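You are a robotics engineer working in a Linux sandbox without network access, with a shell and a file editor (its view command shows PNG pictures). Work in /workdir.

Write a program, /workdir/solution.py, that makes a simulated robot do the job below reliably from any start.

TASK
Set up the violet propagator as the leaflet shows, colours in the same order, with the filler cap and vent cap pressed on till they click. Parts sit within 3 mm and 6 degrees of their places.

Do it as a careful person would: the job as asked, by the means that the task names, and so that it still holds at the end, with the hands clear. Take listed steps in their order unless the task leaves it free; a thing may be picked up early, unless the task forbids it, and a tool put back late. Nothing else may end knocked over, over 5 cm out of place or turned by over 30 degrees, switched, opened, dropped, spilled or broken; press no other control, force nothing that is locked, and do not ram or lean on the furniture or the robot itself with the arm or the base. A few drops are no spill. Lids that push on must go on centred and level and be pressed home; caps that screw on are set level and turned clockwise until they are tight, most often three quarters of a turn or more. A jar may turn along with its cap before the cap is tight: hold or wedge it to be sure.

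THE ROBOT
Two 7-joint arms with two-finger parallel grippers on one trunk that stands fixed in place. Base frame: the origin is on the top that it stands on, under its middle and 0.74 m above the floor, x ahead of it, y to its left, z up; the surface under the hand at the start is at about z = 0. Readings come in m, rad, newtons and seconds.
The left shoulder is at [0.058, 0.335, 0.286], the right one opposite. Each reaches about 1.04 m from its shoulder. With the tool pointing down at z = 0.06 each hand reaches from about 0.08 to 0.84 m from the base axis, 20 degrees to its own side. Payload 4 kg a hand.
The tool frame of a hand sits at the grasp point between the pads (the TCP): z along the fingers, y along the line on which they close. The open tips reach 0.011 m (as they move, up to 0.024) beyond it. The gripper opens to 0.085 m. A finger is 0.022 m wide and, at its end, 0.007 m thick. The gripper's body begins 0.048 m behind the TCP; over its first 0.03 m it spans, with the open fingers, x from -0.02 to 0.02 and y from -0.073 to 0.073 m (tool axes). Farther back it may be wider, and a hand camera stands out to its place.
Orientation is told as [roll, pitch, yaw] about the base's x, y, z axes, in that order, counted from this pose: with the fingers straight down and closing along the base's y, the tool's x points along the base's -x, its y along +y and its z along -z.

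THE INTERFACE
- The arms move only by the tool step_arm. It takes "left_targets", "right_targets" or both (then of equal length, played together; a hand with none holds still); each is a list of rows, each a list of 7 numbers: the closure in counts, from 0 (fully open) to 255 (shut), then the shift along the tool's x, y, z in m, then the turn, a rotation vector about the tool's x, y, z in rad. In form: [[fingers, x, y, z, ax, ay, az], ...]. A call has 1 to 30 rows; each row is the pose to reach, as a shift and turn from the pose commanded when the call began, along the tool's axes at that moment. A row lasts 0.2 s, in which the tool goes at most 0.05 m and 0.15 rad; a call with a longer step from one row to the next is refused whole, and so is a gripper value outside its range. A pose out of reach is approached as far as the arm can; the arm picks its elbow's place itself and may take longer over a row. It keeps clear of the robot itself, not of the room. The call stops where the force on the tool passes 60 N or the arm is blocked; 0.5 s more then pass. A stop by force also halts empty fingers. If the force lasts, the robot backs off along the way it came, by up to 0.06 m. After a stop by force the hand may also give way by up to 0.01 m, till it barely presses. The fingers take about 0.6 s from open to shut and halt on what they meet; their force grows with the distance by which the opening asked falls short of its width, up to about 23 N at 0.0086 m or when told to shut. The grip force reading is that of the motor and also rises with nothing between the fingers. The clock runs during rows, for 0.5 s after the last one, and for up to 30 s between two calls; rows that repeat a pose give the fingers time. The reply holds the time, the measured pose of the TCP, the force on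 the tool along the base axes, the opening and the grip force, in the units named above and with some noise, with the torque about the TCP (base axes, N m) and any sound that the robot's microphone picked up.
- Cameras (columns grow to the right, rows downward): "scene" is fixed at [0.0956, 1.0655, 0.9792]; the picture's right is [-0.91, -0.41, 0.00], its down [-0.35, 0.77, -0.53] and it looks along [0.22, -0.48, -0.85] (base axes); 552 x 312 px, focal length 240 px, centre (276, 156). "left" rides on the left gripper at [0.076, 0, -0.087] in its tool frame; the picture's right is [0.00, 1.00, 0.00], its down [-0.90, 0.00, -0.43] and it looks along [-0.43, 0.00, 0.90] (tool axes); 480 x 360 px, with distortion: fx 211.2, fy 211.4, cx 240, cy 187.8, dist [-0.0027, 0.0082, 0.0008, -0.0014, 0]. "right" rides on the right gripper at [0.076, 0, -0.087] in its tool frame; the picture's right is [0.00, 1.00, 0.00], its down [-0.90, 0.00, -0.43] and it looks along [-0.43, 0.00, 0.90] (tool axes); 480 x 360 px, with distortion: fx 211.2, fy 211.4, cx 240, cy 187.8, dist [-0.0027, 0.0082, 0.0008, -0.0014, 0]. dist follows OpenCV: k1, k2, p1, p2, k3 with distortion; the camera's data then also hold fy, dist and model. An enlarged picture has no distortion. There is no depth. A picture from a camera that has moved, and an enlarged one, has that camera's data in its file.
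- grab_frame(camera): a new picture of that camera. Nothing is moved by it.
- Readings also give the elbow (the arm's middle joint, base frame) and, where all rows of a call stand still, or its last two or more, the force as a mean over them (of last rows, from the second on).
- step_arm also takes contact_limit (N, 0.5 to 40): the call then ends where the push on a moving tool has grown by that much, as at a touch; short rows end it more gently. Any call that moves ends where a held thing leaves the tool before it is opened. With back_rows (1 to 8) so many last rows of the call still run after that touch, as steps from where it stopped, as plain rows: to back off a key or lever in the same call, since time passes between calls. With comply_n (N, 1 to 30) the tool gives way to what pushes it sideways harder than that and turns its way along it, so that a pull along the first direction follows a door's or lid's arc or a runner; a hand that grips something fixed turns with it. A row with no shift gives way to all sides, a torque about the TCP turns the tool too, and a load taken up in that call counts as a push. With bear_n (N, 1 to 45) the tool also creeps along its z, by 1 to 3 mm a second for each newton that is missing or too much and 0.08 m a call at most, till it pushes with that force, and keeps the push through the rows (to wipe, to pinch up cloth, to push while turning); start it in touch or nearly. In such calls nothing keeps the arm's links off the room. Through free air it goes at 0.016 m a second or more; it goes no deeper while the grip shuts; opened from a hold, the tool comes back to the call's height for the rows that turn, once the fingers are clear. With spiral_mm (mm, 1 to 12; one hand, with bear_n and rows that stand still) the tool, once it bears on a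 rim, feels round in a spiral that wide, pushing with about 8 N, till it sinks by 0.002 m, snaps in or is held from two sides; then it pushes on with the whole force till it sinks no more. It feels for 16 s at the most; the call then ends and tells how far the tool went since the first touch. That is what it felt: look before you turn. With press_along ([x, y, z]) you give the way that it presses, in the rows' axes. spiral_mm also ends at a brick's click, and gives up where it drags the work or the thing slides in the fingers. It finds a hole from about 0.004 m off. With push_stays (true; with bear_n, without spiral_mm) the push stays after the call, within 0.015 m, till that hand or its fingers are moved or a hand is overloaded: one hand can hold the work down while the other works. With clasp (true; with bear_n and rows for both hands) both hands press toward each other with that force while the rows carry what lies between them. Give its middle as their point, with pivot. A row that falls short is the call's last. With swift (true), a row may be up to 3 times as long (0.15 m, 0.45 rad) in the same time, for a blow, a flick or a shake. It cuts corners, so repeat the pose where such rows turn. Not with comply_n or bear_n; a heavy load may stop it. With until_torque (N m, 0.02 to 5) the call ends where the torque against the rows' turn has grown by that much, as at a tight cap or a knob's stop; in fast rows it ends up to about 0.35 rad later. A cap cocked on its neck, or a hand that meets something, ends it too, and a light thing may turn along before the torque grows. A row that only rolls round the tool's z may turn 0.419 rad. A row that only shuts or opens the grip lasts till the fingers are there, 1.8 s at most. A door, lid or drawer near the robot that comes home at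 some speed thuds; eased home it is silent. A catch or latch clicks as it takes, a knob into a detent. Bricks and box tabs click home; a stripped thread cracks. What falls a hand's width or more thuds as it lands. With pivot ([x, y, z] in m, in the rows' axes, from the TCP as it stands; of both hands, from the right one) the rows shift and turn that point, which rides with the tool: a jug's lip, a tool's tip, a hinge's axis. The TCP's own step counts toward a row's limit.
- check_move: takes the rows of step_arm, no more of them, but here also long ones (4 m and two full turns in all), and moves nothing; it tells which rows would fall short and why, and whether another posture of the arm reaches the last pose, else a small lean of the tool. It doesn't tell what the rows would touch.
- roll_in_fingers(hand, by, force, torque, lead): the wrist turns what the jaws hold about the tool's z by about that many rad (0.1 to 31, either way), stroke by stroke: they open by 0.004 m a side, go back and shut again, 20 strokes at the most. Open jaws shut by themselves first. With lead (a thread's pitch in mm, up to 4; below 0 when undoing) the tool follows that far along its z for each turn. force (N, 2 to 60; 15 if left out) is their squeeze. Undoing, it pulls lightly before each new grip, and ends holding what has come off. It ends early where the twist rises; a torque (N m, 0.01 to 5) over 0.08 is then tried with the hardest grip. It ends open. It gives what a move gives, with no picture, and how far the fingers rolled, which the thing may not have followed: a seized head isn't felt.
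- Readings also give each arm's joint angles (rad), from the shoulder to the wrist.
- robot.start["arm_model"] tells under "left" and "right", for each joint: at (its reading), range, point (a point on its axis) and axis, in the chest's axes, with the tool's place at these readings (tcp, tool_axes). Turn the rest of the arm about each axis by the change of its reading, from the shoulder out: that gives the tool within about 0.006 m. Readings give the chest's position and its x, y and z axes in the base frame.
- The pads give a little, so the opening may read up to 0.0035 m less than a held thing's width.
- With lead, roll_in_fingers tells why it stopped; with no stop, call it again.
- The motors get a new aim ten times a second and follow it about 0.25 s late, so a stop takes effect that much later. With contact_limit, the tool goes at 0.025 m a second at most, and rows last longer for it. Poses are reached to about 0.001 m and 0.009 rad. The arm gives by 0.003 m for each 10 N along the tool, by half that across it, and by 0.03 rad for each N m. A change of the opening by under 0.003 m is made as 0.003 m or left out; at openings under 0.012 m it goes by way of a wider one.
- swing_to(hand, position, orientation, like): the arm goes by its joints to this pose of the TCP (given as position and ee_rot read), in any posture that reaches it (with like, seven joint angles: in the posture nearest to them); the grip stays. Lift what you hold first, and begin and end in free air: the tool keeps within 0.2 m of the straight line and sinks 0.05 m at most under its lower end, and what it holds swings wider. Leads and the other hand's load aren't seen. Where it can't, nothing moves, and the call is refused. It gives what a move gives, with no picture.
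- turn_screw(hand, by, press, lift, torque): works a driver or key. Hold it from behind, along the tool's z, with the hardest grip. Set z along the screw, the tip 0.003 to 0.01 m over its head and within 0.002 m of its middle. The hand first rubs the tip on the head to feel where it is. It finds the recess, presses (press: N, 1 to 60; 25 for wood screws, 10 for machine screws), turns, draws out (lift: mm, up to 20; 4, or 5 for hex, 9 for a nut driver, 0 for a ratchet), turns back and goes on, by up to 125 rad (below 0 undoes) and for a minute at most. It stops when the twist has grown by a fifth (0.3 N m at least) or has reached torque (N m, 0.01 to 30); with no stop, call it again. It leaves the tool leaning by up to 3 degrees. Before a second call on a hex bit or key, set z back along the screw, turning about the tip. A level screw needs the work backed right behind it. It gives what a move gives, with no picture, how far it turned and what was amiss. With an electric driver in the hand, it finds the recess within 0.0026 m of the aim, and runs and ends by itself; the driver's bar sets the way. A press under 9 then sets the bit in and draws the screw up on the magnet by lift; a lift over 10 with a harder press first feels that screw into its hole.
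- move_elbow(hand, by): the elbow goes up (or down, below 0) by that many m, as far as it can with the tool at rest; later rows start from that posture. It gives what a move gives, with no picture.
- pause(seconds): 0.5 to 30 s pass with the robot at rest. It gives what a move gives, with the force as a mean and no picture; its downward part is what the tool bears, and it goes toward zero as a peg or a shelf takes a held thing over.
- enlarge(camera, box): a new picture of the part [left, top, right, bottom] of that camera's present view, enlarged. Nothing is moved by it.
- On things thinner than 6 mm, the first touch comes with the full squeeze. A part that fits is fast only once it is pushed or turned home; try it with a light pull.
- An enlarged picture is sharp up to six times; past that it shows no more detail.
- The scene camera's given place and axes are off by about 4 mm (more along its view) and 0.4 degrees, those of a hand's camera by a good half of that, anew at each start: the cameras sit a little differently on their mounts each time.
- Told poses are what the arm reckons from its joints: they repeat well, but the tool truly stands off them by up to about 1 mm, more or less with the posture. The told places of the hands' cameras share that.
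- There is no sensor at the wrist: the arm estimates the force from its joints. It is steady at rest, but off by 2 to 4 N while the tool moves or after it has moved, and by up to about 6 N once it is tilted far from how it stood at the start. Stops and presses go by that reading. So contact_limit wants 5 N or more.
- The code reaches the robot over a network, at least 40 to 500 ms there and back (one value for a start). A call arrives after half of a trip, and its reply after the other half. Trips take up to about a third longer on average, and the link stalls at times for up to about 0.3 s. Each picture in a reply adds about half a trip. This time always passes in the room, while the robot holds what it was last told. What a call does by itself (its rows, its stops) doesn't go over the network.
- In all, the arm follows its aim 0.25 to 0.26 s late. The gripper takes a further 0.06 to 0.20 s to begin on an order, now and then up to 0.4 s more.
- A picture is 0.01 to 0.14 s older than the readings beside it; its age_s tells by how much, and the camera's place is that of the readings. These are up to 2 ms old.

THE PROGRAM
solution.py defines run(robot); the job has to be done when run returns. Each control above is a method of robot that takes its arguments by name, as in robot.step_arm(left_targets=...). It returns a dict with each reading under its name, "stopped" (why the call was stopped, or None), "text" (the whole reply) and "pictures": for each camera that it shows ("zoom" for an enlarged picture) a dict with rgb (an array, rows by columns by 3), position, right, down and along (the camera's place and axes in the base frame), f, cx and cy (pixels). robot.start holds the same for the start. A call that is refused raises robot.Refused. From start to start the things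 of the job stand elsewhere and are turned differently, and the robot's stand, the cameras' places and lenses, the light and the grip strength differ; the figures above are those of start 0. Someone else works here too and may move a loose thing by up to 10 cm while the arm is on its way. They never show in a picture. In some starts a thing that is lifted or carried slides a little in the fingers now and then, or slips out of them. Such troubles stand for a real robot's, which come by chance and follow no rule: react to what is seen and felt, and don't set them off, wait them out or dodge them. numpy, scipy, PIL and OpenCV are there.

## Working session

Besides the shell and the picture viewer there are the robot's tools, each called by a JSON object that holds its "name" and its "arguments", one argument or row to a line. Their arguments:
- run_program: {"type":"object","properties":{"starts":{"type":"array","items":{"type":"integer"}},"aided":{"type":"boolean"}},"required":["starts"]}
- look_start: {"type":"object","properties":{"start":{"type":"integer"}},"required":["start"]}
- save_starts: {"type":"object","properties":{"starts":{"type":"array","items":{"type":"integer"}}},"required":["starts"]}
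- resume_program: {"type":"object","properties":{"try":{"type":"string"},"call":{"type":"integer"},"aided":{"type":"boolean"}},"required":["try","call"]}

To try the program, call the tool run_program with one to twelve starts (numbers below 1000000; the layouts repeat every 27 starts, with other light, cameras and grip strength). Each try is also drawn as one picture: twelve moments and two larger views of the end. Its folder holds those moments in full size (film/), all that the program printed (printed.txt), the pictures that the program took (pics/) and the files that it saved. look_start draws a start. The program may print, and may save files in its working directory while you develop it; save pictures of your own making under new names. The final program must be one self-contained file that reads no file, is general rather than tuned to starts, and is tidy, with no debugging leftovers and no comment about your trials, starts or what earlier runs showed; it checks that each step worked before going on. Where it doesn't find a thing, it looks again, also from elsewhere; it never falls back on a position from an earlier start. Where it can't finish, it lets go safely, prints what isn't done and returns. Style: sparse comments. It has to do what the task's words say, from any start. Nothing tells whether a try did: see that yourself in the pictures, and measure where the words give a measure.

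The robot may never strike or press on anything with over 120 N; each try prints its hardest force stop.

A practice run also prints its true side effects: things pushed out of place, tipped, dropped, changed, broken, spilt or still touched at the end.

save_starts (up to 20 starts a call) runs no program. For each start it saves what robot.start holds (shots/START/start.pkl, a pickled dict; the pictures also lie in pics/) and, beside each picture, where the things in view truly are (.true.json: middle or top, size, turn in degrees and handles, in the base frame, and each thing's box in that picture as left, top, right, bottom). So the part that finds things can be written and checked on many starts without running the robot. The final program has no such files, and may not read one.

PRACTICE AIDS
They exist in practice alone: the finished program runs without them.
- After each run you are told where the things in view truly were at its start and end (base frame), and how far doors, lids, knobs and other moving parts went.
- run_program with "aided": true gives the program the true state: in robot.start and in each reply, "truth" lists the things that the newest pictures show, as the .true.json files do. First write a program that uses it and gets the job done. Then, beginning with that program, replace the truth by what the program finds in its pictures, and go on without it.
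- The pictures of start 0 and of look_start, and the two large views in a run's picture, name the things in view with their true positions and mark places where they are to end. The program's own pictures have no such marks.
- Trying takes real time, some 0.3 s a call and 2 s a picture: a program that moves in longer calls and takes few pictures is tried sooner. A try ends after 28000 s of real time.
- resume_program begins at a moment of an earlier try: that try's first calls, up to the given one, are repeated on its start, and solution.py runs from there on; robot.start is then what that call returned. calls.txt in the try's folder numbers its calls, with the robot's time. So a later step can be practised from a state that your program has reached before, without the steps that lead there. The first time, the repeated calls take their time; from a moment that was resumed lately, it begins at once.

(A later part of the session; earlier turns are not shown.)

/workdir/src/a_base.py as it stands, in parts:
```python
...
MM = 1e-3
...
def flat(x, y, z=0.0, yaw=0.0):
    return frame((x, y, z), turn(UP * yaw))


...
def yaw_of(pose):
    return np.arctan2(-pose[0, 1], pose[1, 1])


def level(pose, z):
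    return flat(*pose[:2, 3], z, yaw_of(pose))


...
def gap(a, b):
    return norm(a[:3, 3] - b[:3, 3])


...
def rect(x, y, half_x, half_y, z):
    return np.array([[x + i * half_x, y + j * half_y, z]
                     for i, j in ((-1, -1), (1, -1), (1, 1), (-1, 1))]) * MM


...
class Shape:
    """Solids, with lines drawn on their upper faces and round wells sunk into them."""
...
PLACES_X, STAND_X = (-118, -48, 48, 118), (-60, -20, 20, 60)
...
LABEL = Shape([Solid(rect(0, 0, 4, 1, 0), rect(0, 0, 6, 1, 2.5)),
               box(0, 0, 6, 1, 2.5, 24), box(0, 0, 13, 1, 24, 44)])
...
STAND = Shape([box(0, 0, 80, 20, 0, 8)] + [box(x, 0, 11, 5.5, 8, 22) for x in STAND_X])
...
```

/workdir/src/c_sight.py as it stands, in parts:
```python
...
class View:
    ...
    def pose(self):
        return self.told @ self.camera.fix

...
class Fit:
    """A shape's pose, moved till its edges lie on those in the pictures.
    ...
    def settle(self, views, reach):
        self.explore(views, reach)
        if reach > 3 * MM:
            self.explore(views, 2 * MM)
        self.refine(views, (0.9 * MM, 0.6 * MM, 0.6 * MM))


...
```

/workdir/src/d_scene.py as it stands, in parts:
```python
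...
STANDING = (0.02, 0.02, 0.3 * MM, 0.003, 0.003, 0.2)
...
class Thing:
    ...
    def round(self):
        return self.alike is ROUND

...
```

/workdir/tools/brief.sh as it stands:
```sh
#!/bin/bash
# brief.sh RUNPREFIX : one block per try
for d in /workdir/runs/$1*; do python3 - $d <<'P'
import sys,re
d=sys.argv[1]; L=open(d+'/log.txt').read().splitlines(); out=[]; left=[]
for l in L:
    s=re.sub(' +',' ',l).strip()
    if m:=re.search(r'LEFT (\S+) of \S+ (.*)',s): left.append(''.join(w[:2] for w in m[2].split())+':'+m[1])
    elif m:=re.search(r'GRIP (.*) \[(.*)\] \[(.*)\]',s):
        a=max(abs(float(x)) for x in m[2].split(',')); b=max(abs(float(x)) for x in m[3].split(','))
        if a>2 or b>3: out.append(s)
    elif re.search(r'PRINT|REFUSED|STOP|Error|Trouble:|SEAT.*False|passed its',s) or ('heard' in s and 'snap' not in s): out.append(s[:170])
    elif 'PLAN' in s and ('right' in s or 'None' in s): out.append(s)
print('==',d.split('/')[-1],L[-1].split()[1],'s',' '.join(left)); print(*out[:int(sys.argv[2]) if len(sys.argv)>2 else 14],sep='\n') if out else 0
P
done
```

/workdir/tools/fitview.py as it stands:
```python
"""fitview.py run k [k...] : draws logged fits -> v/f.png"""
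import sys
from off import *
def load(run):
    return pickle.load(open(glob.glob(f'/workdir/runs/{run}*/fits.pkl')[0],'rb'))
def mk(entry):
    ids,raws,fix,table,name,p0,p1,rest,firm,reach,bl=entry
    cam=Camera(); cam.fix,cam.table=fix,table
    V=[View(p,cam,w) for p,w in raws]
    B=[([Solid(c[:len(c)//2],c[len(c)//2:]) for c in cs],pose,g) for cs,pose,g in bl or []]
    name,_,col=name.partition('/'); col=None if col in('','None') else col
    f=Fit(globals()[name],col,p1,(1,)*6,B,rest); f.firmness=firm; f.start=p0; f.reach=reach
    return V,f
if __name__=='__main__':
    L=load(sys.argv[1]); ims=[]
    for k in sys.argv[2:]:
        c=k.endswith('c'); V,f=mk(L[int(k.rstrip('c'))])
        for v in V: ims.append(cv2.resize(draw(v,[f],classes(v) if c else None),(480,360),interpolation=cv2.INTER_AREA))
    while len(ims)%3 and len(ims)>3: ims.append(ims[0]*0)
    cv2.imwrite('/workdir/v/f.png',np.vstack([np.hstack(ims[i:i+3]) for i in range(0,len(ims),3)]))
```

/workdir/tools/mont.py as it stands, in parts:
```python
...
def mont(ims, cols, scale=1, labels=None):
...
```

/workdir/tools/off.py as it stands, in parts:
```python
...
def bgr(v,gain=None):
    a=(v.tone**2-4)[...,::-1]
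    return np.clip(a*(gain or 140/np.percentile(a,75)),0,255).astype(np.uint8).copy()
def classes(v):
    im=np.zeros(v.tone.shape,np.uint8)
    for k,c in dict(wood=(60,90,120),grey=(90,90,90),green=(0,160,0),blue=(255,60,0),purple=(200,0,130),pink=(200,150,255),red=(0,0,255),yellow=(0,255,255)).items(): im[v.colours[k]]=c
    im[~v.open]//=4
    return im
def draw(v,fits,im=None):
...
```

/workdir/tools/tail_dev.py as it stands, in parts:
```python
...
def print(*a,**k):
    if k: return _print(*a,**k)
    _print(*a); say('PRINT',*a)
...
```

{"name": "run_program", "arguments": {
  "starts": [115,116,117,118,119,121]
}}

```text
start 115: the program ran to its end; ended at 927 s after 516 calls; force stops 0; side effects: none; picture: runs/021_start115/film.png
truly, at the start (base frame, m): water trough middle [0.444, 0.561, 0.024], turned -91.0 degrees; pot holder middle [0.214, 0.713, 0.034], turned 55.0 degrees; pink pot middle [0.276, 0.319, 0.037], turned 88.0 degrees; pink plant label middle [0.428, 0.271, 0.03], turned -83.0 degrees; blue pot middle [0.564, 0.224, 0.037], turned 35.0 degrees; blue plant label middle [0.419, 0.35, 0.03], turned -83.0 degrees; yellow pot middle [0.152, 0.261, 0.037], turned 55.0 degrees; yellow plant label middle [0.433, 0.231, 0.03], turned -83.0 degrees; purple pot middle [0.299, 0.22, 0.037], turned -61.0 degrees; purple plant label middle [0.422, 0.311, 0.03], turned -83.0 degrees; clear dome middle [0.481, 1.019, 0.048], turned 7.0 degrees; vent cap middle [0.319, 0.457, 0.007], turned 109.0 degrees; hanger hook middle [0.395, 0.015, 0.071], turned -90.0 degrees; hook block middle [0.395, 0.015, 0.01], turned -90.0 degrees; ant moat middle [0.285, 0.015, 0.013], turned -90.0 degrees; perch ring middle [0.36, -0.145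, 0.006], turned -90.0 degrees
truly, at the end (base frame, m): water trough middle [0.44, 0.561, 0.024], turned -90.0 degrees; pot holder middle [0.441, 0.56, 0.038], turned -90.0 degrees; pink pot middle [0.455, 0.678, 0.048], turned 116.0 degrees; pink plant label middle [0.406, 0.678, 0.066], turned -91.0 degrees; blue pot middle [0.456, 0.607, 0.048], turned 97.0 degrees; blue plant label middle [0.404, 0.608, 0.066], turned -90.0 degrees; yellow pot middle [0.456, 0.511, 0.048], turned 60.0 degrees; yellow plant label middle [0.403, 0.512, 0.066], turned -90.0 degrees; purple pot middle [0.455, 0.442, 0.048], turned 25.0 degrees; purple plant label middle [0.407, 0.442, 0.066], turned -90.0 degrees; clear dome middle [0.441, 0.56, 0.088], turned 90.0 degrees; filler cap middle [0.407, 0.56, 0.052], turned 33.0 degrees; vent cap middle [0.441, 0.56, 0.134], turned 114.0 degrees; nectar dish middle [0.35, -0.37, 0.048], turned -90.0 degrees
the holder does not go in
the holder does not go in

start 116: the program ran to its end; ended at 369 s after 234 calls; force stops 0; side effects: none; picture: runs/021_start116/film.png
truly, at the start (base frame, m): water trough middle [0.395, 0.309, 0.024], turned -89.0 degrees; pot holder middle [0.303, 0.548, 0.034], turned 0.0 degrees; pink pot middle [0.197, -0.029, 0.037], turned 77.0 degrees; pink plant label middle [0.445, -0.029, 0.03], turned -106.0 degrees; blue pot middle [0.173, 0.218, 0.037], turned -178.0 degrees; blue plant label middle [0.468, 0.047, 0.03], turned -106.0 degrees; yellow pot middle [0.257, 0.312, 0.037], turned 118.0 degrees; yellow plant label middle [0.434, -0.068, 0.03], turned -106.0 degrees; purple pot middle [0.299, 0.026, 0.037], turned 143.0 degrees; purple plant label middle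 [0.455, 0.009, 0.03], turned -106.0 degrees; clear dome middle [0.25, 0.735, 0.048], turned 19.0 degrees; filler cap middle [0.29, 0.158, 0.008], turned -81.0 degrees; vent cap middle [0.23, 0.436, 0.007], turned 76.0 degrees; label stand middle [0.45, -0.01, 0.011], turned -106.0 degrees; hanger hook middle [0.345, -0.235, 0.071], turned -90.0 degrees; hook block middle [0.345, -0.235, 0.01], turned -90.0 degrees
truly, at the end (base frame, m): water trough middle [0.395, 0.309, 0.024], turned -89.0 degrees; pot holder middle [0.394, 0.309, 0.038], turned 91.0 degrees; pink pot middle [0.381, 0.191, 0.048], turned 129.0 degrees; pink plant label middle [0.432, 0.191, 0.066], turned -89.0 degrees; blue pot middle [0.382, 0.26, 0.048], turned -16.0 degrees; blue plant label middle [0.468, 0.047, 0.03], turned -105.0 degrees; yellow pot middle [0.38, 0.356, 0.048], turned 167.0 degrees; yellow plant label middle [0.435, -0.068, 0.03], turned -106.0 degrees; purple pot middle [0.378, 0.428, 0.048], turned -135.0 degrees; purple plant label middle [0.457, 0.009, 0.03], turned -106.0 degrees; clear dome middle [0.25, 0.735, 0.048], turned 19.0 degrees; filler cap middle [0.29, 0.158, 0.008], turned -81.0 degrees; vent cap middle [0.23, 0.436, 0.007], turned 76.0 degrees; label stand middle [0.452, -0.011, 0.011], turned -106.0 degrees; propagator leaflet middle [0.589, 0.314, 0.133], turned -89.0 degrees; hanger hook middle [0.345, -0.235, 0.071], turned -90.0 degrees
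the fingers did not get round the blue label
the fingers did not get round the blue label
the fingers did not get round the blue label
y", line 1527, in install
    raise Trouble(f"the {thing.name} could not be put in its place")
<run_path>.Trouble: the blue label could not be put in its place

start 117: the program ran to its end; ended at 574 s after 356 calls; force stops 0; side effects: vp label pink is still touched; picture: runs/021_start117/film.png
truly, at the start (base frame, m): water trough middle [0.331, 0.65, 0.024], turned -94.0 degrees; pot holder middle [0.193, 0.924, 0.034], turned -4.0 degrees; pink pot middle [0.166, 0.33, 0.037], turned -63.0 degrees; pink plant label middle [0.36, 0.342, 0.03], turned -79.0 degrees; blue pot middle [0.188, 0.43, 0.037], turned -157.0 degrees; blue plant label middle [0.344, 0.42, 0.03], turned -79.0 degrees; yellow pot middle [0.474, 0.341, 0.037], turned -174.0 degrees; yellow plant label middle [0.368, 0.303, 0.03], turned -79.0 degrees; purple pot middle [0.232, 0.231, 0.037], turned -176.0 degrees; purple plant label middle [0.351, 0.381, 0.03], turned -79.0 degrees; clear dome middle [0.372, 1.081, 0.048], turned 8.0 degrees; filler cap middle [0.14, 0.586, 0.008], turned -100.0 degrees; vent cap middle [0.192, 0.516, 0.007], turned 164.0 degrees; propagator leaflet middle [0.537, 0.652, 0.133], turned -90.0 degrees; hanger hook middle [0.295, 0.115, 0.071], turned -90.0 degrees; hook block middle [0.295, 0.115, 0.01], turned -90.0 degrees
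truly, at the end (base frame, m): water trough middle [0.33, 0.618, 0.024], turned -96.0 degrees; pot holder middle [0.331, 0.617, 0.038], turned 84.0 degrees; pink pot middle [0.305, 0.501, 0.048], turned 85.0 degrees; pink plant label middle [0.353, 0.489, 0.103], turned -95.0 degrees; blue pot middle [0.313, 0.572, 0.048], turned -136.0 degrees; blue plant label middle [0.345, 0.42, 0.03], turned -77.0 degrees; yellow pot middle [0.322, 0.667, 0.048], turned 172.0 degrees; yellow plant label middle [0.369, 0.303, 0.03], turned -78.0 degrees; purple pot middle [0.33, 0.735, 0.048], turned -78.0 degrees; purple plant label middle [0.352, 0.381, 0.03], turned -78.0 degrees; clear dome middle [0.372, 1.081, 0.048], turned 8.0 degrees; filler cap middle [0.14, 0.586, 0.008], turned -100.0 degrees; vent cap middle [0.192, 0.516, 0.007], turned 164.0 degrees; label stand middle [0.357, 0.362, 0.011], turned -78.0 degrees; propagator leaflet middle [0.537, 0.652, 0.133], turned -90.0 degrees; hanger hook middle [0.295, 0.115, 0.071], turned -90.0 degrees
the trough is not where it was
the left arm stopped in row 5 (left hand): the held thing left the tool; the commanded pose is now the measured one
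the pink label does not go in
the pink label does not go in
the pink label does not go in
y", line 1527, in install
    raise Trouble(f"the {thing.name} could not be put in its place")
<run_path>.Trouble: the pink label could not be put in its place

start 118: the program ran to its end; ended at 298 s after 155 calls; force stops 0; side effects: none; picture: runs/021_start118/film.png
truly, at the start (base frame, m): water trough middle [0.34, 0.527, 0.024], turned -89.0 degrees; pot holder middle [0.307, 0.838, 0.034], turned 0.0 degrees; pink pot middle [0.223, 0.553, 0.037], turned -76.0 degrees; pink plant label middle [0.249, 0.237, 0.03], turned -67.0 degrees; blue pot middle [0.374, 0.092, 0.037], turned 27.0 degrees; blue plant label middle [0.218, 0.311, 0.03], turned -67.0 degrees; yellow pot middle [0.249, 0.123, 0.037], turned -167.0 degrees; yellow plant label middle [0.264, 0.2, 0.03], turned -67.0 degrees; purple pot middle [0.144, 0.422, 0.037], turned 83.0 degrees; purple plant label middle [0.232, 0.274, 0.03], turned -67.0 degrees; clear dome middle [0.217, 0.969, 0.048], turned -179.0 degrees; filler cap middle [0.144, 0.563, 0.008], turned -176.0 degrees; vent cap middle [0.053, 0.754, 0.007], turned 113.0 degrees; hanger hook middle [0.295, 0.015, 0.071], turned -90.0 degrees; hook block middle [0.295, 0.015, 0.01], turned -90.0 degrees; label stand middle [0.241, 0.255, 0.011], turned -67.0 degrees
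truly, at the end (base frame, m): water trough middle [0.342, 0.527, 0.024], turned -89.0 degrees; pot holder middle [0.343, 0.527, 0.038], turned 91.0 degrees; pink pot middle [0.33, 0.409, 0.048], turned -127.0 degrees; pink plant label middle [0.249, 0.237, 0.03], turned -67.0 degrees; blue pot middle [0.329, 0.479, 0.048], turned 94.0 degrees; blue plant label middle [0.218, 0.311, 0.03], turned -67.0 degrees; yellow pot middle [0.249, 0.123, 0.037], turned -167.0 degrees; yellow plant label middle [0.264, 0.2, 0.03], turned -67.0 degrees; purple pot middle [0.144, 0.422, 0.037], turned 83.0 degrees; purple plant label middle [0.232, 0.274, 0.03], turned -67.0 degrees; clear dome middle [0.217, 0.97, 0.048], turned -179.0 degrees; filler cap middle [0.144, 0.563, 0.008], turned -176.0 degrees; vent cap middle [0.053, 0.754, 0.007], turned 113.0 degrees; feeder leaflet middle [0.514, -0.29, 0.133], turned -90.0 degrees; nectar dish middle [0.25, -0.37, 0.048], turned -90.0 degrees
the left arm stopped in row 2 (left hand): the held thing left the tool; the commanded pose is now the measured one
the left arm finds no free way
the yellow pot is not where it was

  File "solution.py", line 1312, in seek
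    raise Trouble(f"the {thing.name} is nowhere to be seen")
<run_path>.Trouble: the yellow pot is nowhere to be seen

start 119: the program ran to its end; ended at 415 s after 274 calls; force stops 0; side effects: none; picture: runs/021_start119/film.png
truly, at the start (base frame, m): water trough middle [0.279, 0.532, 0.024], turned -4.0 degrees; pot holder middle [0.284, 0.833, 0.034], turned 7.0 degrees; pink pot middle [0.301, 0.312, 0.037], turned -143.0 degrees; pink plant label middle [0.393, 0.272, 0.03], turned -83.0 degrees; blue pot middle [0.252, 0.16, 0.037], turned -48.0 degrees; blue plant label middle [0.383, 0.352, 0.03], turned -83.0 degrees; yellow pot middle [0.254, 0.409, 0.037], turned -60.0 degrees; yellow plant label middle [0.397, 0.233, 0.03], turned -83.0 degrees; purple pot middle [0.448, 0.165, 0.037], turned 176.0 degrees; purple plant label middle [0.387, 0.312, 0.03], turned -83.0 degrees; clear dome middle [0.337, 1.049, 0.048], turned -172.0 degrees; filler cap middle [0.27, 0.667, 0.008], turned -144.0 degrees; vent cap middle [0.358, 0.672, 0.007], turned 52.0 degrees; propagator leaflet middle [0.581, 0.6, 0.133], turned -90.0 degrees; hanger hook middle [0.345, 0.065, 0.071], turned -90.0 degrees; hook block middle [0.345, 0.065, 0.01], turned -90.0 degrees
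truly, at the end (base frame, m): water trough middle [0.279, 0.53, 0.024], turned -4.0 degrees; pot holder middle [0.28, 0.528, 0.038], turned -4.0 degrees; pink pot middle [0.164, 0.551, 0.048], turned -81.0 degrees; pink plant label middle [0.393, 0.272, 0.03], turned -83.0 degrees; blue pot middle [0.233, 0.546, 0.048], turned -67.0 degrees; blue plant label middle [0.383, 0.352, 0.03], turned -83.0 degrees; yellow pot middle [0.329, 0.539, 0.048], turned -42.0 degrees; yellow plant label middle [0.397, 0.233, 0.03], turned -83.0 degrees; purple pot middle [0.463, 0.205, 0.027], turned 175.0 degrees; purple plant label middle [0.387, 0.312, 0.03], turned -83.0 degrees; clear dome middle [0.337, 1.049, 0.048], turned -172.0 degrees; filler cap middle [0.27, 0.667, 0.008], turned -144.0 degrees; vent cap middle [0.358, 0.672, 0.007], turned 52.0 degrees; hanger hook middle [0.345, 0.065, 0.071], turned -90.0 degrees; label stand middle [0.39, 0.292, 0.011], turned -83.0 degrees; hook block middle [0.345, 0.065, 0.01], turned -90.0 degrees
the left arm stopped (left hand): the held thing left the tool; the commanded pose is now the measured one
the holder does not go in
the left arm stopped (left hand): the held thing left the tool; the commanded pose is now the measured one

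  File "solution.py", line 1312, in seek
    raise Trouble(f"the {thing.name} is nowhere to be seen")
<run_path>.Trouble: the purple pot is nowhere to be seen

start 121: the program ran to its end; ended at 778 s after 502 calls; force stops 0; side effects: none; picture: runs/021_start121/film.png
truly, at the start (base frame, m): water trough middle [0.452, 0.326, 0.024], turned -90.0 degrees; pot holder middle [0.359, 0.634, 0.034], turned 1.0 degrees; pink pot middle [0.233, 0.215, 0.037], turned -86.0 degrees; pink plant label middle [0.4, -0.001, 0.03], turned -89.0 degrees; blue pot middle [0.102, 0.031, 0.037], turned -89.0 degrees; blue plant label middle [0.398, 0.079, 0.03], turned -89.0 degrees; yellow pot middle [0.266, 0.133, 0.037], turned 39.0 degrees; yellow plant label middle [0.4, -0.041, 0.03], turned -89.0 degrees; purple pot middle [0.287, 0.036, 0.037], turned -30.0 degrees; purple plant label middle [0.398, 0.039, 0.03], turned -89.0 degrees; clear dome middle [0.469, 0.795, 0.048], turned -11.0 degrees; filler cap middle [0.286, 0.431, 0.008], turned -55.0 degrees; vent cap middle [0.321, 0.34, 0.007], turned -101.0 degrees; propagator leaflet middle [0.637, 0.321, 0.133], turned -88.0 degrees; label stand middle [0.399, 0.019, 0.011], turned -89.0 degrees; hanger hook middle [0.395, -0.185, 0.071], turned -90.0 degrees
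truly, at the end (base frame, m): water trough middle [0.453, 0.309, 0.024], turned -92.0 degrees; pot holder middle [0.453, 0.307, 0.038], turned 88.0 degrees; pink pot middle [0.435, 0.189, 0.048], turned -71.0 degrees; pink plant label middle [0.486, 0.189, 0.066], turned -92.0 degrees; blue pot middle [0.438, 0.259, 0.048], turned 6.0 degrees; blue plant label middle [0.487, 0.259, 0.066], turned -91.0 degrees; yellow pot middle [0.441, 0.355, 0.048], turned 30.0 degrees; purple pot middle [0.443, 0.425, 0.048], turned 49.0 degrees; purple plant label middle [0.491, 0.424, 0.066], turned -92.0 degrees; clear dome middle [0.452, 0.309, 0.088], turned 88.0 degrees; filler cap middle [0.487, 0.306, 0.052], turned -80.0 degrees; vent cap middle [0.452, 0.309, 0.134], turned 79.0 degrees; hanger hook middle [0.395, -0.185, 0.071], turned -90.0 degrees
the pink label does not go in
the pink label does not go in
```

```bash
cd /workdir; tools/brief.sh 021
```

```text
== 021_start115 920.5 s ho:35.8 ho:36.2 ho:35.2 ho:39.8 ho:36.2 ho:35.1 ho:35.6 ho:35.9 ho:28.5 ho:35.7 ho:35.8 ho:35.9 ho:0.6 pipo:0.3 blpo:1.5 yepo:-1.0 pupo:0.3 pila:1.3 blla:1.4 yela:2.3 pula:0.8 fica:1.9 do:7.4 do:6.4 do:9.1 do:1.3 veca:2.0
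125 267.5 PRINT the holder does not go in
194 385.9 PRINT the holder does not go in
== 021_start121 770.7 s ho:0.6 pipo:-0.3 blpo:0.4 yepo:1.1 pupo:0.4 pila:4.6 pila:4.2 pila:4.9 pila:6.5 pila:6.7 pila:18.3 pila:6.1 pila:5.4 pila:4.8 pila:5.1 pila:4.4 pila:4.1 pila:4.1 pila:3.7 pila:3.6 pila:3.8 pila:3.1 blla:16.7 blla:4.2 blla:3.9 blla:15.6 blla:2.6 yela:2.1 pula:0.4 fica:1.8 do:1.1 veca:1.4
142 266.5 GRIP yellow pot [-1.1,0.,5.1] [-0.3,-0.4,1.3]
190 334.8 GRIP pink label [0.1,-0.,-2.1] [-0.,2.,0.2]
221 373.4 GRIP pink label [4.3,0.2,-1.4] [-0.5,-9.,0.1]
237 396.0 PRINT the pink label does not go in
283 454.8 PRINT the pink label does not go in
337 518.6 GRIP blue label [2.5,0.,3.1] [0.2,-2.7,0.2]
342 523.8 GRIP blue label [-2.,-0.1,6.1] [-0.5,5.8,0.7]Traceback (most recent call last):
  File "<stdin>", line 11, in <module>
IndexError: list index out of range
Traceback (most recent call last):
  File "<stdin>", line 11, in <module>
IndexError: list index out of range
Traceback (most recent call last):
  File "<stdin>", line 11, in <module>
IndexError: list index out of range
Traceback (most recent call last):
  File "<stdin>", line 11, in <module>
IndexError: list index out of range
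```

```bash
cd /workdir; sed -i "s/L\[-1\].split()\[1\]/[l.split()[1] for l in L if re.match(r' *\\\\d+ +\\\\d+\\\\.\\\\d ',l)][-1]/" tools/brief.sh; for s in 116 117 118 119; do tools/brief.sh 021_start$s; done; cat > tools/seg.sh <<'E'
#!/bin/bash
# seg.sh RUN from to [grep -v pattern]
awk -v a=$2 -v b=$3 '$1+0>=a && $1+0<=b' /workdir/runs/$1*/log.txt | grep -vE "${4:-@@}" | sed -E "s/ +/ /g; s/l step_arm \{'contact_limit': /lim/; s/stopped in row//" | cut -d' ' -f2,4- | cut -c1-${5:-150}
E
chmod +x tools/seg.sh; tools/seg.sh 021_start115 55 82 | head -40
```

```text
== 021_start116 368.5 s ho:0.8 pipo:0.1 blpo:0.0 yepo:-0.0 pupo:0.9 pila:1.5
220 356.5 PRINT the fingers did not get round the blue label
227 362.5 PRINT the fingers did not get round the blue label
234 368.5 PRINT the fingers did not get round the blue label
<run_path>.Trouble: the blue label could not be put in its place
== 021_start117 573.6 s ho:1.0 pipo:-1.1 blpo:0.0 yepo:1.4 pupo:-0.2 pila:3.7 pila:7.1 pila:6.7 pila:18.3 pila:6.5 pila:15.8 pila:7.1 pila:6.7 pila:6.3 pila:6.9 pila:6.9 pila:18.8 pila:7.1 pila:6.7 pila:9.3 pila:9.0 pila:8.6 pila:10.1
62 131.6 PRINT the trough is not where it was
144 282.4 STOP step_arm [472.,341.6,60.9] [471.6,341.3,95.1] w 11.7
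145 282.4 PRINT the left arm stopped in row 5 (left hand): the held thing left the tool; the commanded pose is now the measured one
221 402.7 GRIP pink label [5.,-0.,-2.4] [-0.1,-9.2,1.4]
258 453.1 PRINT the pink label does not go in
300 507.8 PRINT the pink label does not go in
356 573.6 PRINT the pink label does not go in
<run_path>.Trouble: the pink label could not be put in its place
== 021_start118 298.0 s ho:0.7 pipo:1.7 blpo:0.9
55 124.5 STOP step_arm [306.6,851.9,103.7] [306.4,851.6,134.5] w 0.0
56 124.5 PRINT the left arm stopped in row 2 (left hand): the held thing left the tool; the commanded pose is now the measured one
134 245.6 PRINT the left arm finds no free way
143 275.3 PRINT the yellow pot is not where it was
148 289.1 REFUSED it found no way there; nothing moved [2.22,-0.02,-0.21,2.25,-0.36,0.46,0.61] [2.07,0.5,0.,1.53,-0.5,1.3,2.04] [-0.258,0.118,0.243] [-0.28,0.011,0.243]
<run_path>.Trouble: the yellow pot is nowhere to be seen
== 021_start119 414.5 s ho:35.8 ho:35.8 ho:36.4 ho:35.8 ho:36.3 ho:35.5 ho:35.8 ho:35.7 ho:0.5 pipo:0.2 blpo:0.3 yepo:0.5
54 124.0 STOP swing_to [283.4,847.2,104.4] [283.5,847.1,104.1] w 0.0
55 124.0 PRINT the left arm stopped (left hand): the held thing left the tool; the commanded pose is now the measured one
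142 234.7 PRINT the holder does not go in
266 400.6 STOP swing_to [450.,163.8,153.6] [473.1,277.2,154.7] w 0.0
267 400.6 PRINT the left arm stopped (left hand): the held thing left the tool; the commanded pose is now the measured one
<run_path>.Trouble: the left arm stopped (left hand): the held thing left the tool; the commanded pose is now the measured one
<run_path>.Trouble: the purple pot is nowhere to be seen
56 fit#4 holder sup 0.79 col 0.98 at [213.7,714.2,34.8] 54.8 chg [0.3,0.,-0.1][0.,0.1,0.1] 
56 fit#5 holder sup 0.79 col 0.98 at [213.7,714.2,34.8] 54.8 chg [0.3,0.,-0.1][0.,0.1,0.1] 
56 GRIP holder [0.,0.3,0.1] [0.1,0.,-0.1]
56 STATE after take holder
62 fit#6 holder sup 0.89 col 0.99 at [443.,560.6,73.5] -90.3 chg [0.2,-0.1,-0.1][-0.,0.1,0.1] seat [0.,-0.8,69.7][0.2,0.1,0.2]
62 fit#7 holder sup 0.89 col 0.99 at [443.,560.6,73.5] -90.3 chg [0.2,-0.1,-0.1][-0.,0.1,0.1] seat [0.,-0.8,69.7][0.2,0.1,0.2]
62 GRIP holder [-0.1,0.2,0.1] [0.1,-0.,-0.1]
62 fit#8 trough sup 0.50 col 1.00 at [435.2,560.3,-0.2] -90.6 chg [0.3,-8.8,-0.][-0.2,0.1,-0.] 
62 fit#9 trough sup 0.54 col 1.00 at [435.4,560.,-0.1] 89.5 chg [0.4,0.5,-0.1][0.,-0.,-0.3] 
62 fit#10 trough sup 0.50 col 1.00 at [435.2,560.3,-0.2] 89.4 chg [0.3,0.2,-0.2][0.1,-0.,-0.1] 
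67 fit#11 holder sup 0.88 col 1.00 at [434.1,560.5,73.6] -90.7 chg [-0.1,0.,0.1][0.,0.1,-0.] seat [-0.2,-1.2,69.8][0.2,0.1,-0.1]
67 fit#12 holder sup 0.88 col 1.00 at [434.1,560.5,73.6] -90.7 chg [-0.1,0.,0.1][0.,0.1,-0.] seat [-0.2,-1.2,69.8][0.2,0.1,-0.1]
67 GRIP holder [0.,-0.,-0.1] [0.1,0.,0.]
67 fit#13 trough sup 0.61 col 1.00 at [437.4,560.7,-0.6] -90.6 chg [-0.4,2.2,-0.4][0.4,-0.,-0.] 
67 fit#14 trough sup 0.62 col 0.99 at [437.4,559.9,0.] 89.4 chg [0.1,-0.1,0.][-0.2,-0.,0.] 
67 fit#15 trough sup 0.61 col 1.00 at [437.4,560.7,-0.6] 89.4 chg [0.8,0.,-0.6][-0.1,0.,0.] 
67 fit#16 trough sup 0.56 col 1.00 at [437.2,560.7,-0.4] -90.6 chg [0.,-0.2,0.2][-0.3,0.,0.] 
70 fit#17 holder sup 0.90 col 0.99 at [437.2,561.,54.6] -90.7 chg [0.1,0.,-0.1][-0.,-0.,0.] seat [-0.4,0.1,51.][0.,0.,-0.1]
70 fit#18 holder sup 0.90 col 0.99 at [437.2,561.,54.6] -90.7 chg [0.1,0.,-0.1][-0.,-0.,0.] seat [-0.4,0.1,51.][0.,0.,-0.1]
70 GRIP holder [0.,0.,0.1] [-0.,-0.,-0.]
70 fit#19 trough sup 0.51 col 0.97 at [437.1,560.5,-0.3] -90.6 chg [0.2,-0.1,0.1][-0.1,-0.,-0.1] 
71 lim6} moved [-0.4,-0.3,-15.1] z 109.2 F [0.,-0.3,-0.6] w 8.2 TOUCH6
71 LEFT 35.8 of 50.9 holder
77 fit#20 holder sup 0.89 col 0.99 at [436.,560.,73.1] -90.7 chg [-0.,-0.3,0.1][-0.3,0.,-0.] seat [0.5,-1.1,69.4][-0.2,0.1,-0.1]
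77 fit#21 holder sup 0.89 col 0.99 at [435.9,560.,73.1] -90.7 chg [-0.,-0.3,0.1][-0.3,0.,-0.] seat [0.5,-1.1,69.4][-0.2,0.1,-0.1]
77 GRIP holder [-0.1,0.,-0.] [0.,-0.3,0.]
77 fit#22 trough sup 0.65 col 1.00 at [436.8,560.4,-0.1] -90.6 chg [0.1,-0.3,0.2][-0.6,-0.,-0.] 
77 fit#23 trough sup 0.64 col 1.00 at [436.9,560.1,-0.1] 89.3 chg [-1.3,1.,-0.1][0.1,-0.,-0.] 
77 fit#24 trough sup 0.65 col 1.00 at [436.8,560.4,-0.1] 89.4 chg [0.3,0.1,0.][0.5,0.,0.1] 
77 fit#25 trough sup 0.65 col 1.00 at [437.2,560.4,-0.4] -90.7 chg [-0.1,0.4,-0.3][0.5,0.,-0.1] 
80 fit#26 holder sup 0.91 col 0.99 at [436.9,560.5,55.3] -90.7 chg [0.,0.1,-0.][-0.1,-0.,0.] seat [-0.,-0.5,51.7][-0.2,0.1,0.]
80 fit#27 holder sup 0.91 col 0.99 at [436.9,560.5,55.3] -90.7 chg [0.,0.1,-0.][-0.1,-0.,0.] seat [-0.,-0.5,51.7][-0.2,0.1,0.]
80 GRIP holder [0.1,0.,0.] [-0.,-0.1,-0.]
80 fit#28 trough sup 0.41 col 0.98 at [435.9,560.4,-0.2] -90.6 chg [0.,-1.4,0.2][0.1,0.,0.1] 
81 lim6} moved [0.2,0.3,-15.3] z 109.1 F [0.2,0.1,0.4] w 8.2 TOUCH6
81 LEFT 36.2 of 51.5 holder
```

```bash
cd /workdir/tools; python3 - <<'E'
from fitview import *
L=load('021_start115'); ims=[]
for k in (8,19):
    V,f=mk(L[k])
    for v in V[:3]: ims.append(cv2.resize(draw(v,[f]),(480,360),interpolation=cv2.INTER_AREA))
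V,f=mk(L[8]); ims.append(bgr(V[1]))
cv2.imwrite('/workdir/v/f.png',mont(ims,3))
E
```

```text
(no output)
```

View /workdir/v/f.png

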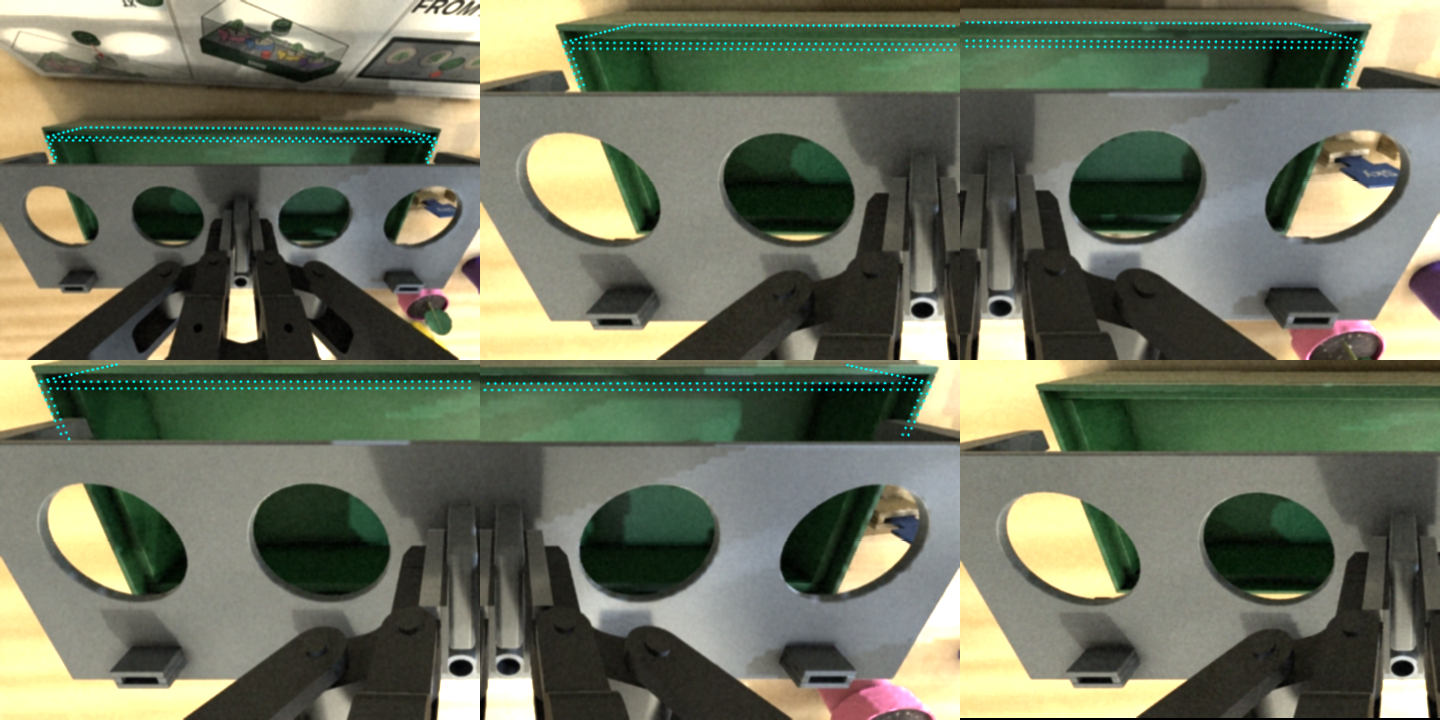

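```bash
cd /workdir; tools/seg.sh 021_start116 208 221; echo; tools/seg.sh 021_start121 178 206 "holder sup" | awk '!(/fit#/ && ++n%2==0)' | head -30
```

```text
209 fit#89 holder sup 0.92 col 1.00 at [393.9,307.7,4.1] 90.9 chg [-0.3,0.1,-0.][-0.,-0.,0.] seat [-0.3,0.1,0.1][0.,0.,0.]
209 fit#90 pink label sup 0.99 col 0.99 at [432.,191.,45.3] 90.9 chg [0.8,-0.2,1.2][0.2,-0.5,-0.1] seat [0.8,-0.2,1.2][0.2,-0.5,-0.1]
209 SEAT pink label True
209 STATE after set_in pink label
209 PLAN blue label ('left', 'yaw -105', 'tilt 0') 0.2s
213 fit#91 blue label sup 0.97 col 0.56 at [465.8,37.,8.] 73.9 chg [-9.2,-1.4,0.][-0.4,-0.1,-0.8] 
213 PLAN blue label ('left', 'yaw -106', 'tilt 0') 0.2s
216 fit#92 blue label sup 0.93 col 0.48 at [466.2,38.2,8.] 74.4 chg [1.3,-0.,-0.][-0.,1.1,0.4] 
218 lim8} moved [-0.5,0.1,-27.9] z 58.3 F [-0.5,-0.2,2.3] w 22.0 
219 fit#93 blue label sup 0.92 col 0.58 at [469.1,51.2,8.] 74.5 chg [13.3,0.6,0.2][0.7,-1.2,0.1] 
220 PRINT the fingers did not get round the blue label
220 PLAN blue label ('left', 'yaw -106', 'tilt 0') 0.1s

184 fit#66 pink label sup 0.92 col 0.74 at [399.5,-2.2,8.] -87.5 chg [0.4,-0.1,0.][0.7,0.2,1.] 
186 lim8} moved [-0.1,0.9,-29.1] z 58.3 F [0.,-0.8,1.7] w 22.1 
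190 fit#68 pink label sup 0.98 col 0.98 at [398.,-0.9,45.7] -87.4 chg [-1.,-0.,2.1][0.,2.,-0.2] 
190 GRIP pink label [0.1,-0.,-2.1] [-0.,2.,0.2]
190 STATE after take pink label
194 fit#70 pink label sup 0.95 col 0.97 at [486.7,207.7,78.4] -89.8 chg [-1.1,0.1,-0.3][0.1,-0.3,0.] seat [0.5,0.8,34.3][-0.2,-0.,-179.8]
194 GRIP pink label [1.2,0.1,0.3] [-0.1,-0.3,-0.]
196 fit#74 pink label sup 0.94 col 0.97 at [486.7,206.6,62.4] -89.8 chg [0.2,0.1,-0.2][0.1,-1.3,0.] seat [0.2,0.4,18.2][-2.3,-0.2,-179.8]
196 GRIP pink label [0.4,0.,0.2] [-0.1,-1.3,-0.]
198 fit#77 pink label sup 0.96 col 0.98 at [487.7,206.7,59.3] -90.1 chg [-0.1,-0.2,0.3][-0.2,0.1,-0.] seat [0.3,-0.4,15.3][-0.2,-0.2,179.8]
198 GRIP pink label [0.1,-0.1,-0.3] [0.2,0.1,0.]
199 lim6} moved [0.1,-0.3,-10.6] z 97.1 F [1.,-0.5,1.7] w 2.1 TOUCH14
199 LEFT 4.6 of 15.2 pink label
203 fit#80 pink label sup 0.97 col 0.97 at [486.5,205.9,78.7] -90.2 chg [0.1,0.1,-0.2][0.1,-0.,0.] seat [-0.4,0.7,34.6][0.,-0.,179.8]
203 GRIP pink label [-0.1,0.,0.2] [-0.1,-0.,-0.]
205 fit#84 pink label sup 0.95 col 0.97 at [487.,204.7,62.5] -90.1 chg [-0.1,-0.,0.1][-0.,-0.2,0.] seat [-0.3,0.1,18.4][-0.3,0.,-179.8]
205 GRIP pink label [0.2,-0.,-0.1] [0.,-0.2,-0.]
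206 lim6} moved [0.3,0.3,-14.2] z 97.0 F [0.4,-1.5,1.3] w 2.1 TOUCH16
206 LEFT 4.2 of 18.4 pink label
```

```bash
cd /workdir/tools; python3 - <<'E'
from fitview import *
L=load('021_start116'); ims=[]
for k in (91,93):
    V,f=mk(L[k]); v=V[-1]
    ims+=[draw(v,[f]),draw(v,[f],classes(v))]
    g=Fit(STAND,None,f.pose,(1,)*6); f.pose=f.start; ims.append(draw(v,[f]))
cv2.imwrite('/workdir/v/f.png',mont(ims,3))
E
```

```text
(no output)
```

View /workdir/v/f.png

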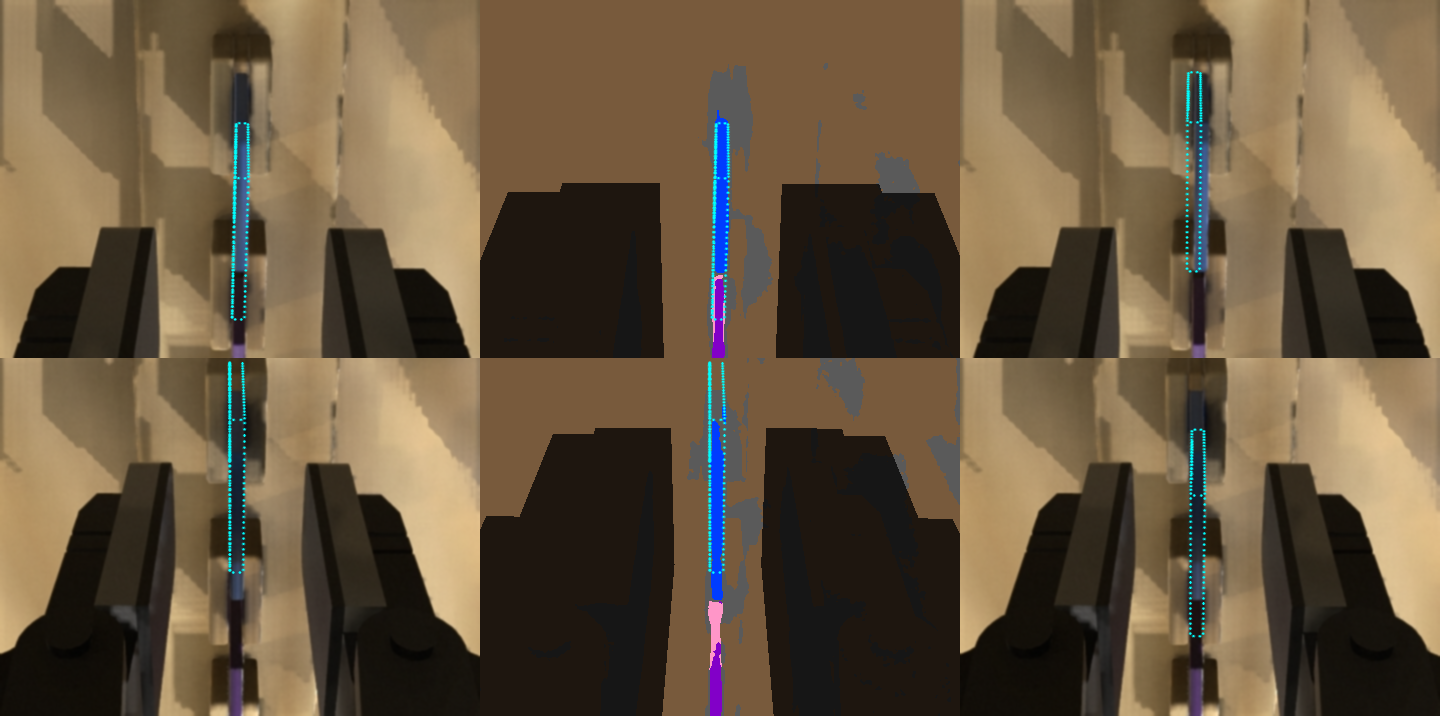

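```bash
cd /workdir/tools; cat > t_stand.py <<'E'
from fitview import *
import re
np.set_printoptions(precision=1,suppress=True)
ST=Shape(STAND.solids,[rect(x,0,7,1.8,22) for x in STAND_X])
ims=[];rng=np.random.default_rng(0)
for run in sys.argv[1:]:
    L=load(run); seen=0
    for k,e in enumerate(L):
        if e[4].startswith('LABEL') and len(e[0])==2 and e[9]>4*MM:
            V,f=mk(e); st=[b for b in f.blockers if len(b[0])==5]
            if not st: continue
            P=level(st[0][1],0); B=[b for b in f.blockers if b is not st[0]]+[(LABEL.solids,f.start,2*MM)]
            res=[]
            for j in range(3):
                p=P@flat(*rng.uniform(-3*MM,3*MM,2)*(j>0),0,rng.uniform(-.02,.02)*(j>0))
                g=Fit(ST,None,p,STANDING,B); g.settle(V,5*MM); res.append(g)
            print(run,k,res[0].pose[:2,3]/MM,'%.1f'%np.degrees(yaw_of(res[0].pose)),'sup',[round(float(g.support),2) for g in res],'scatter',[round(float(gap(g.pose,res[0].pose)/MM),1) for g in res[1:]],'prior off %.1f'%(gap(P,res[0].pose)/MM))
            if seen==0: ims.append(draw(V[1],[res[0]]))
            seen+=1
cv2.imwrite('/workdir/v/f.png',mont(ims[:6],3))
E
python3 t_stand.py 021_start115 021_start116 021_start117 021_start121 017_start6 017_start5
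```

```text
021_start115 199 [425.3 290.4] -83.0 sup [0.81, 0.81, 0.81] scatter [0.0, 0.0] prior off 1.5
021_start115 212 [425.1 290.3] -83.1 sup [0.8, 0.8, 0.8] scatter [0.0, 0.0] prior off 1.7
021_start115 228 [424.1 290.4] -82.6 sup [0.88, 0.88, 0.88] scatter [0.0, 0.0] prior off 2.6
021_start115 241 [423.2 289.9] -83.3 sup [0.81, 0.8, 0.8] scatter [0.0, 0.0] prior off 3.7
021_start116 75 [450.4 -11.4] 73.7 sup [0.88, 0.88, 0.87] scatter [0.0, 0.0] prior off 0.8
021_start116 91 [451.9 -11.7] 74.4 sup [0.8, 0.8, 0.8] scatter [0.0, 0.0] prior off 0.8
021_start116 92 [449.8 -19.3] 74.5 sup [0.62, 0.8, 0.62] scatter [7.8, 0.0] prior off 1.5
021_start116 94 [451.4 -13.9] 74.4 sup [0.73, 0.65, 0.57] scatter [5.6, 11.7] prior off 7.1
021_start116 96 [450.  -19.3] 74.4 sup [0.7, 0.69, 0.83] scatter [0.0, 7.8] prior off 1.6
021_start117 92 [355.8 361.5] -78.3 sup [0.81, 0.8, 0.81] scatter [0.0, 0.0] prior off 1.5
021_start121 66 [397.6  17.6] -88.6 sup [0.83, 0.84, 0.84] scatter [0.0, 0.0] prior off 1.6
021_start121 212 [398.2  17.8] -88.5 sup [0.82, 0.82, 0.82] scatter [0.0, 0.0] prior off 1.0
021_start121 253 [397.   17.5] -88.2 sup [0.91, 0.91, 0.91] scatter [0.0, 0.0] prior off 2.2
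021_start121 266 [395.9  17.4] -88.7 sup [0.75, 0.75, 0.76] scatter [0.0, 0.0] prior off 3.3
017_start6 46 [ 406.6 -125.3] 63.4 sup [0.79, 0.8, 0.8] scatter [0.0, 0.0] prior off 0.3
017_start6 58 [ 405.2 -124.9] 62.9 sup [0.83, 0.84, 0.84] scatter [0.0, 0.0] prior off 0.5
017_start6 66 [ 404.7 -124.6] 62.8 sup [0.79, 0.8, 0.79] scatter [0.0, 0.0] prior off 0.8
017_start6 104 [ 401.6 -123.1] 63.1 sup [0.83, 0.83, 0.83] scatter [0.0, 0.0] prior off 6.2
017_start6 109 [419.3 -87.8] -117.0 sup [0.71, 0.71, 0.71] scatter [0.0, 0.0] prior off 5.9
017_start5 44 [273.9 315.8] 94.0 sup [0.81, 0.8, 0.8] scatter [0.0, 0.0] prior off 1.9
017_start5 52 [274.  317.7] 94.1 sup [0.86, 0.86, 0.86] scatter [0.0, 0.0] prior off 2.4
017_start5 60 [273.1 315.6] 94.6 sup [0.89, 0.89, 0.89] scatter [0.0, 0.0] prior off 2.4
017_start5 68 [272.1 318.3] 94.5 sup [0.84, 0.85, 0.84] scatter [0.0, 0.0] prior off 3.0
```

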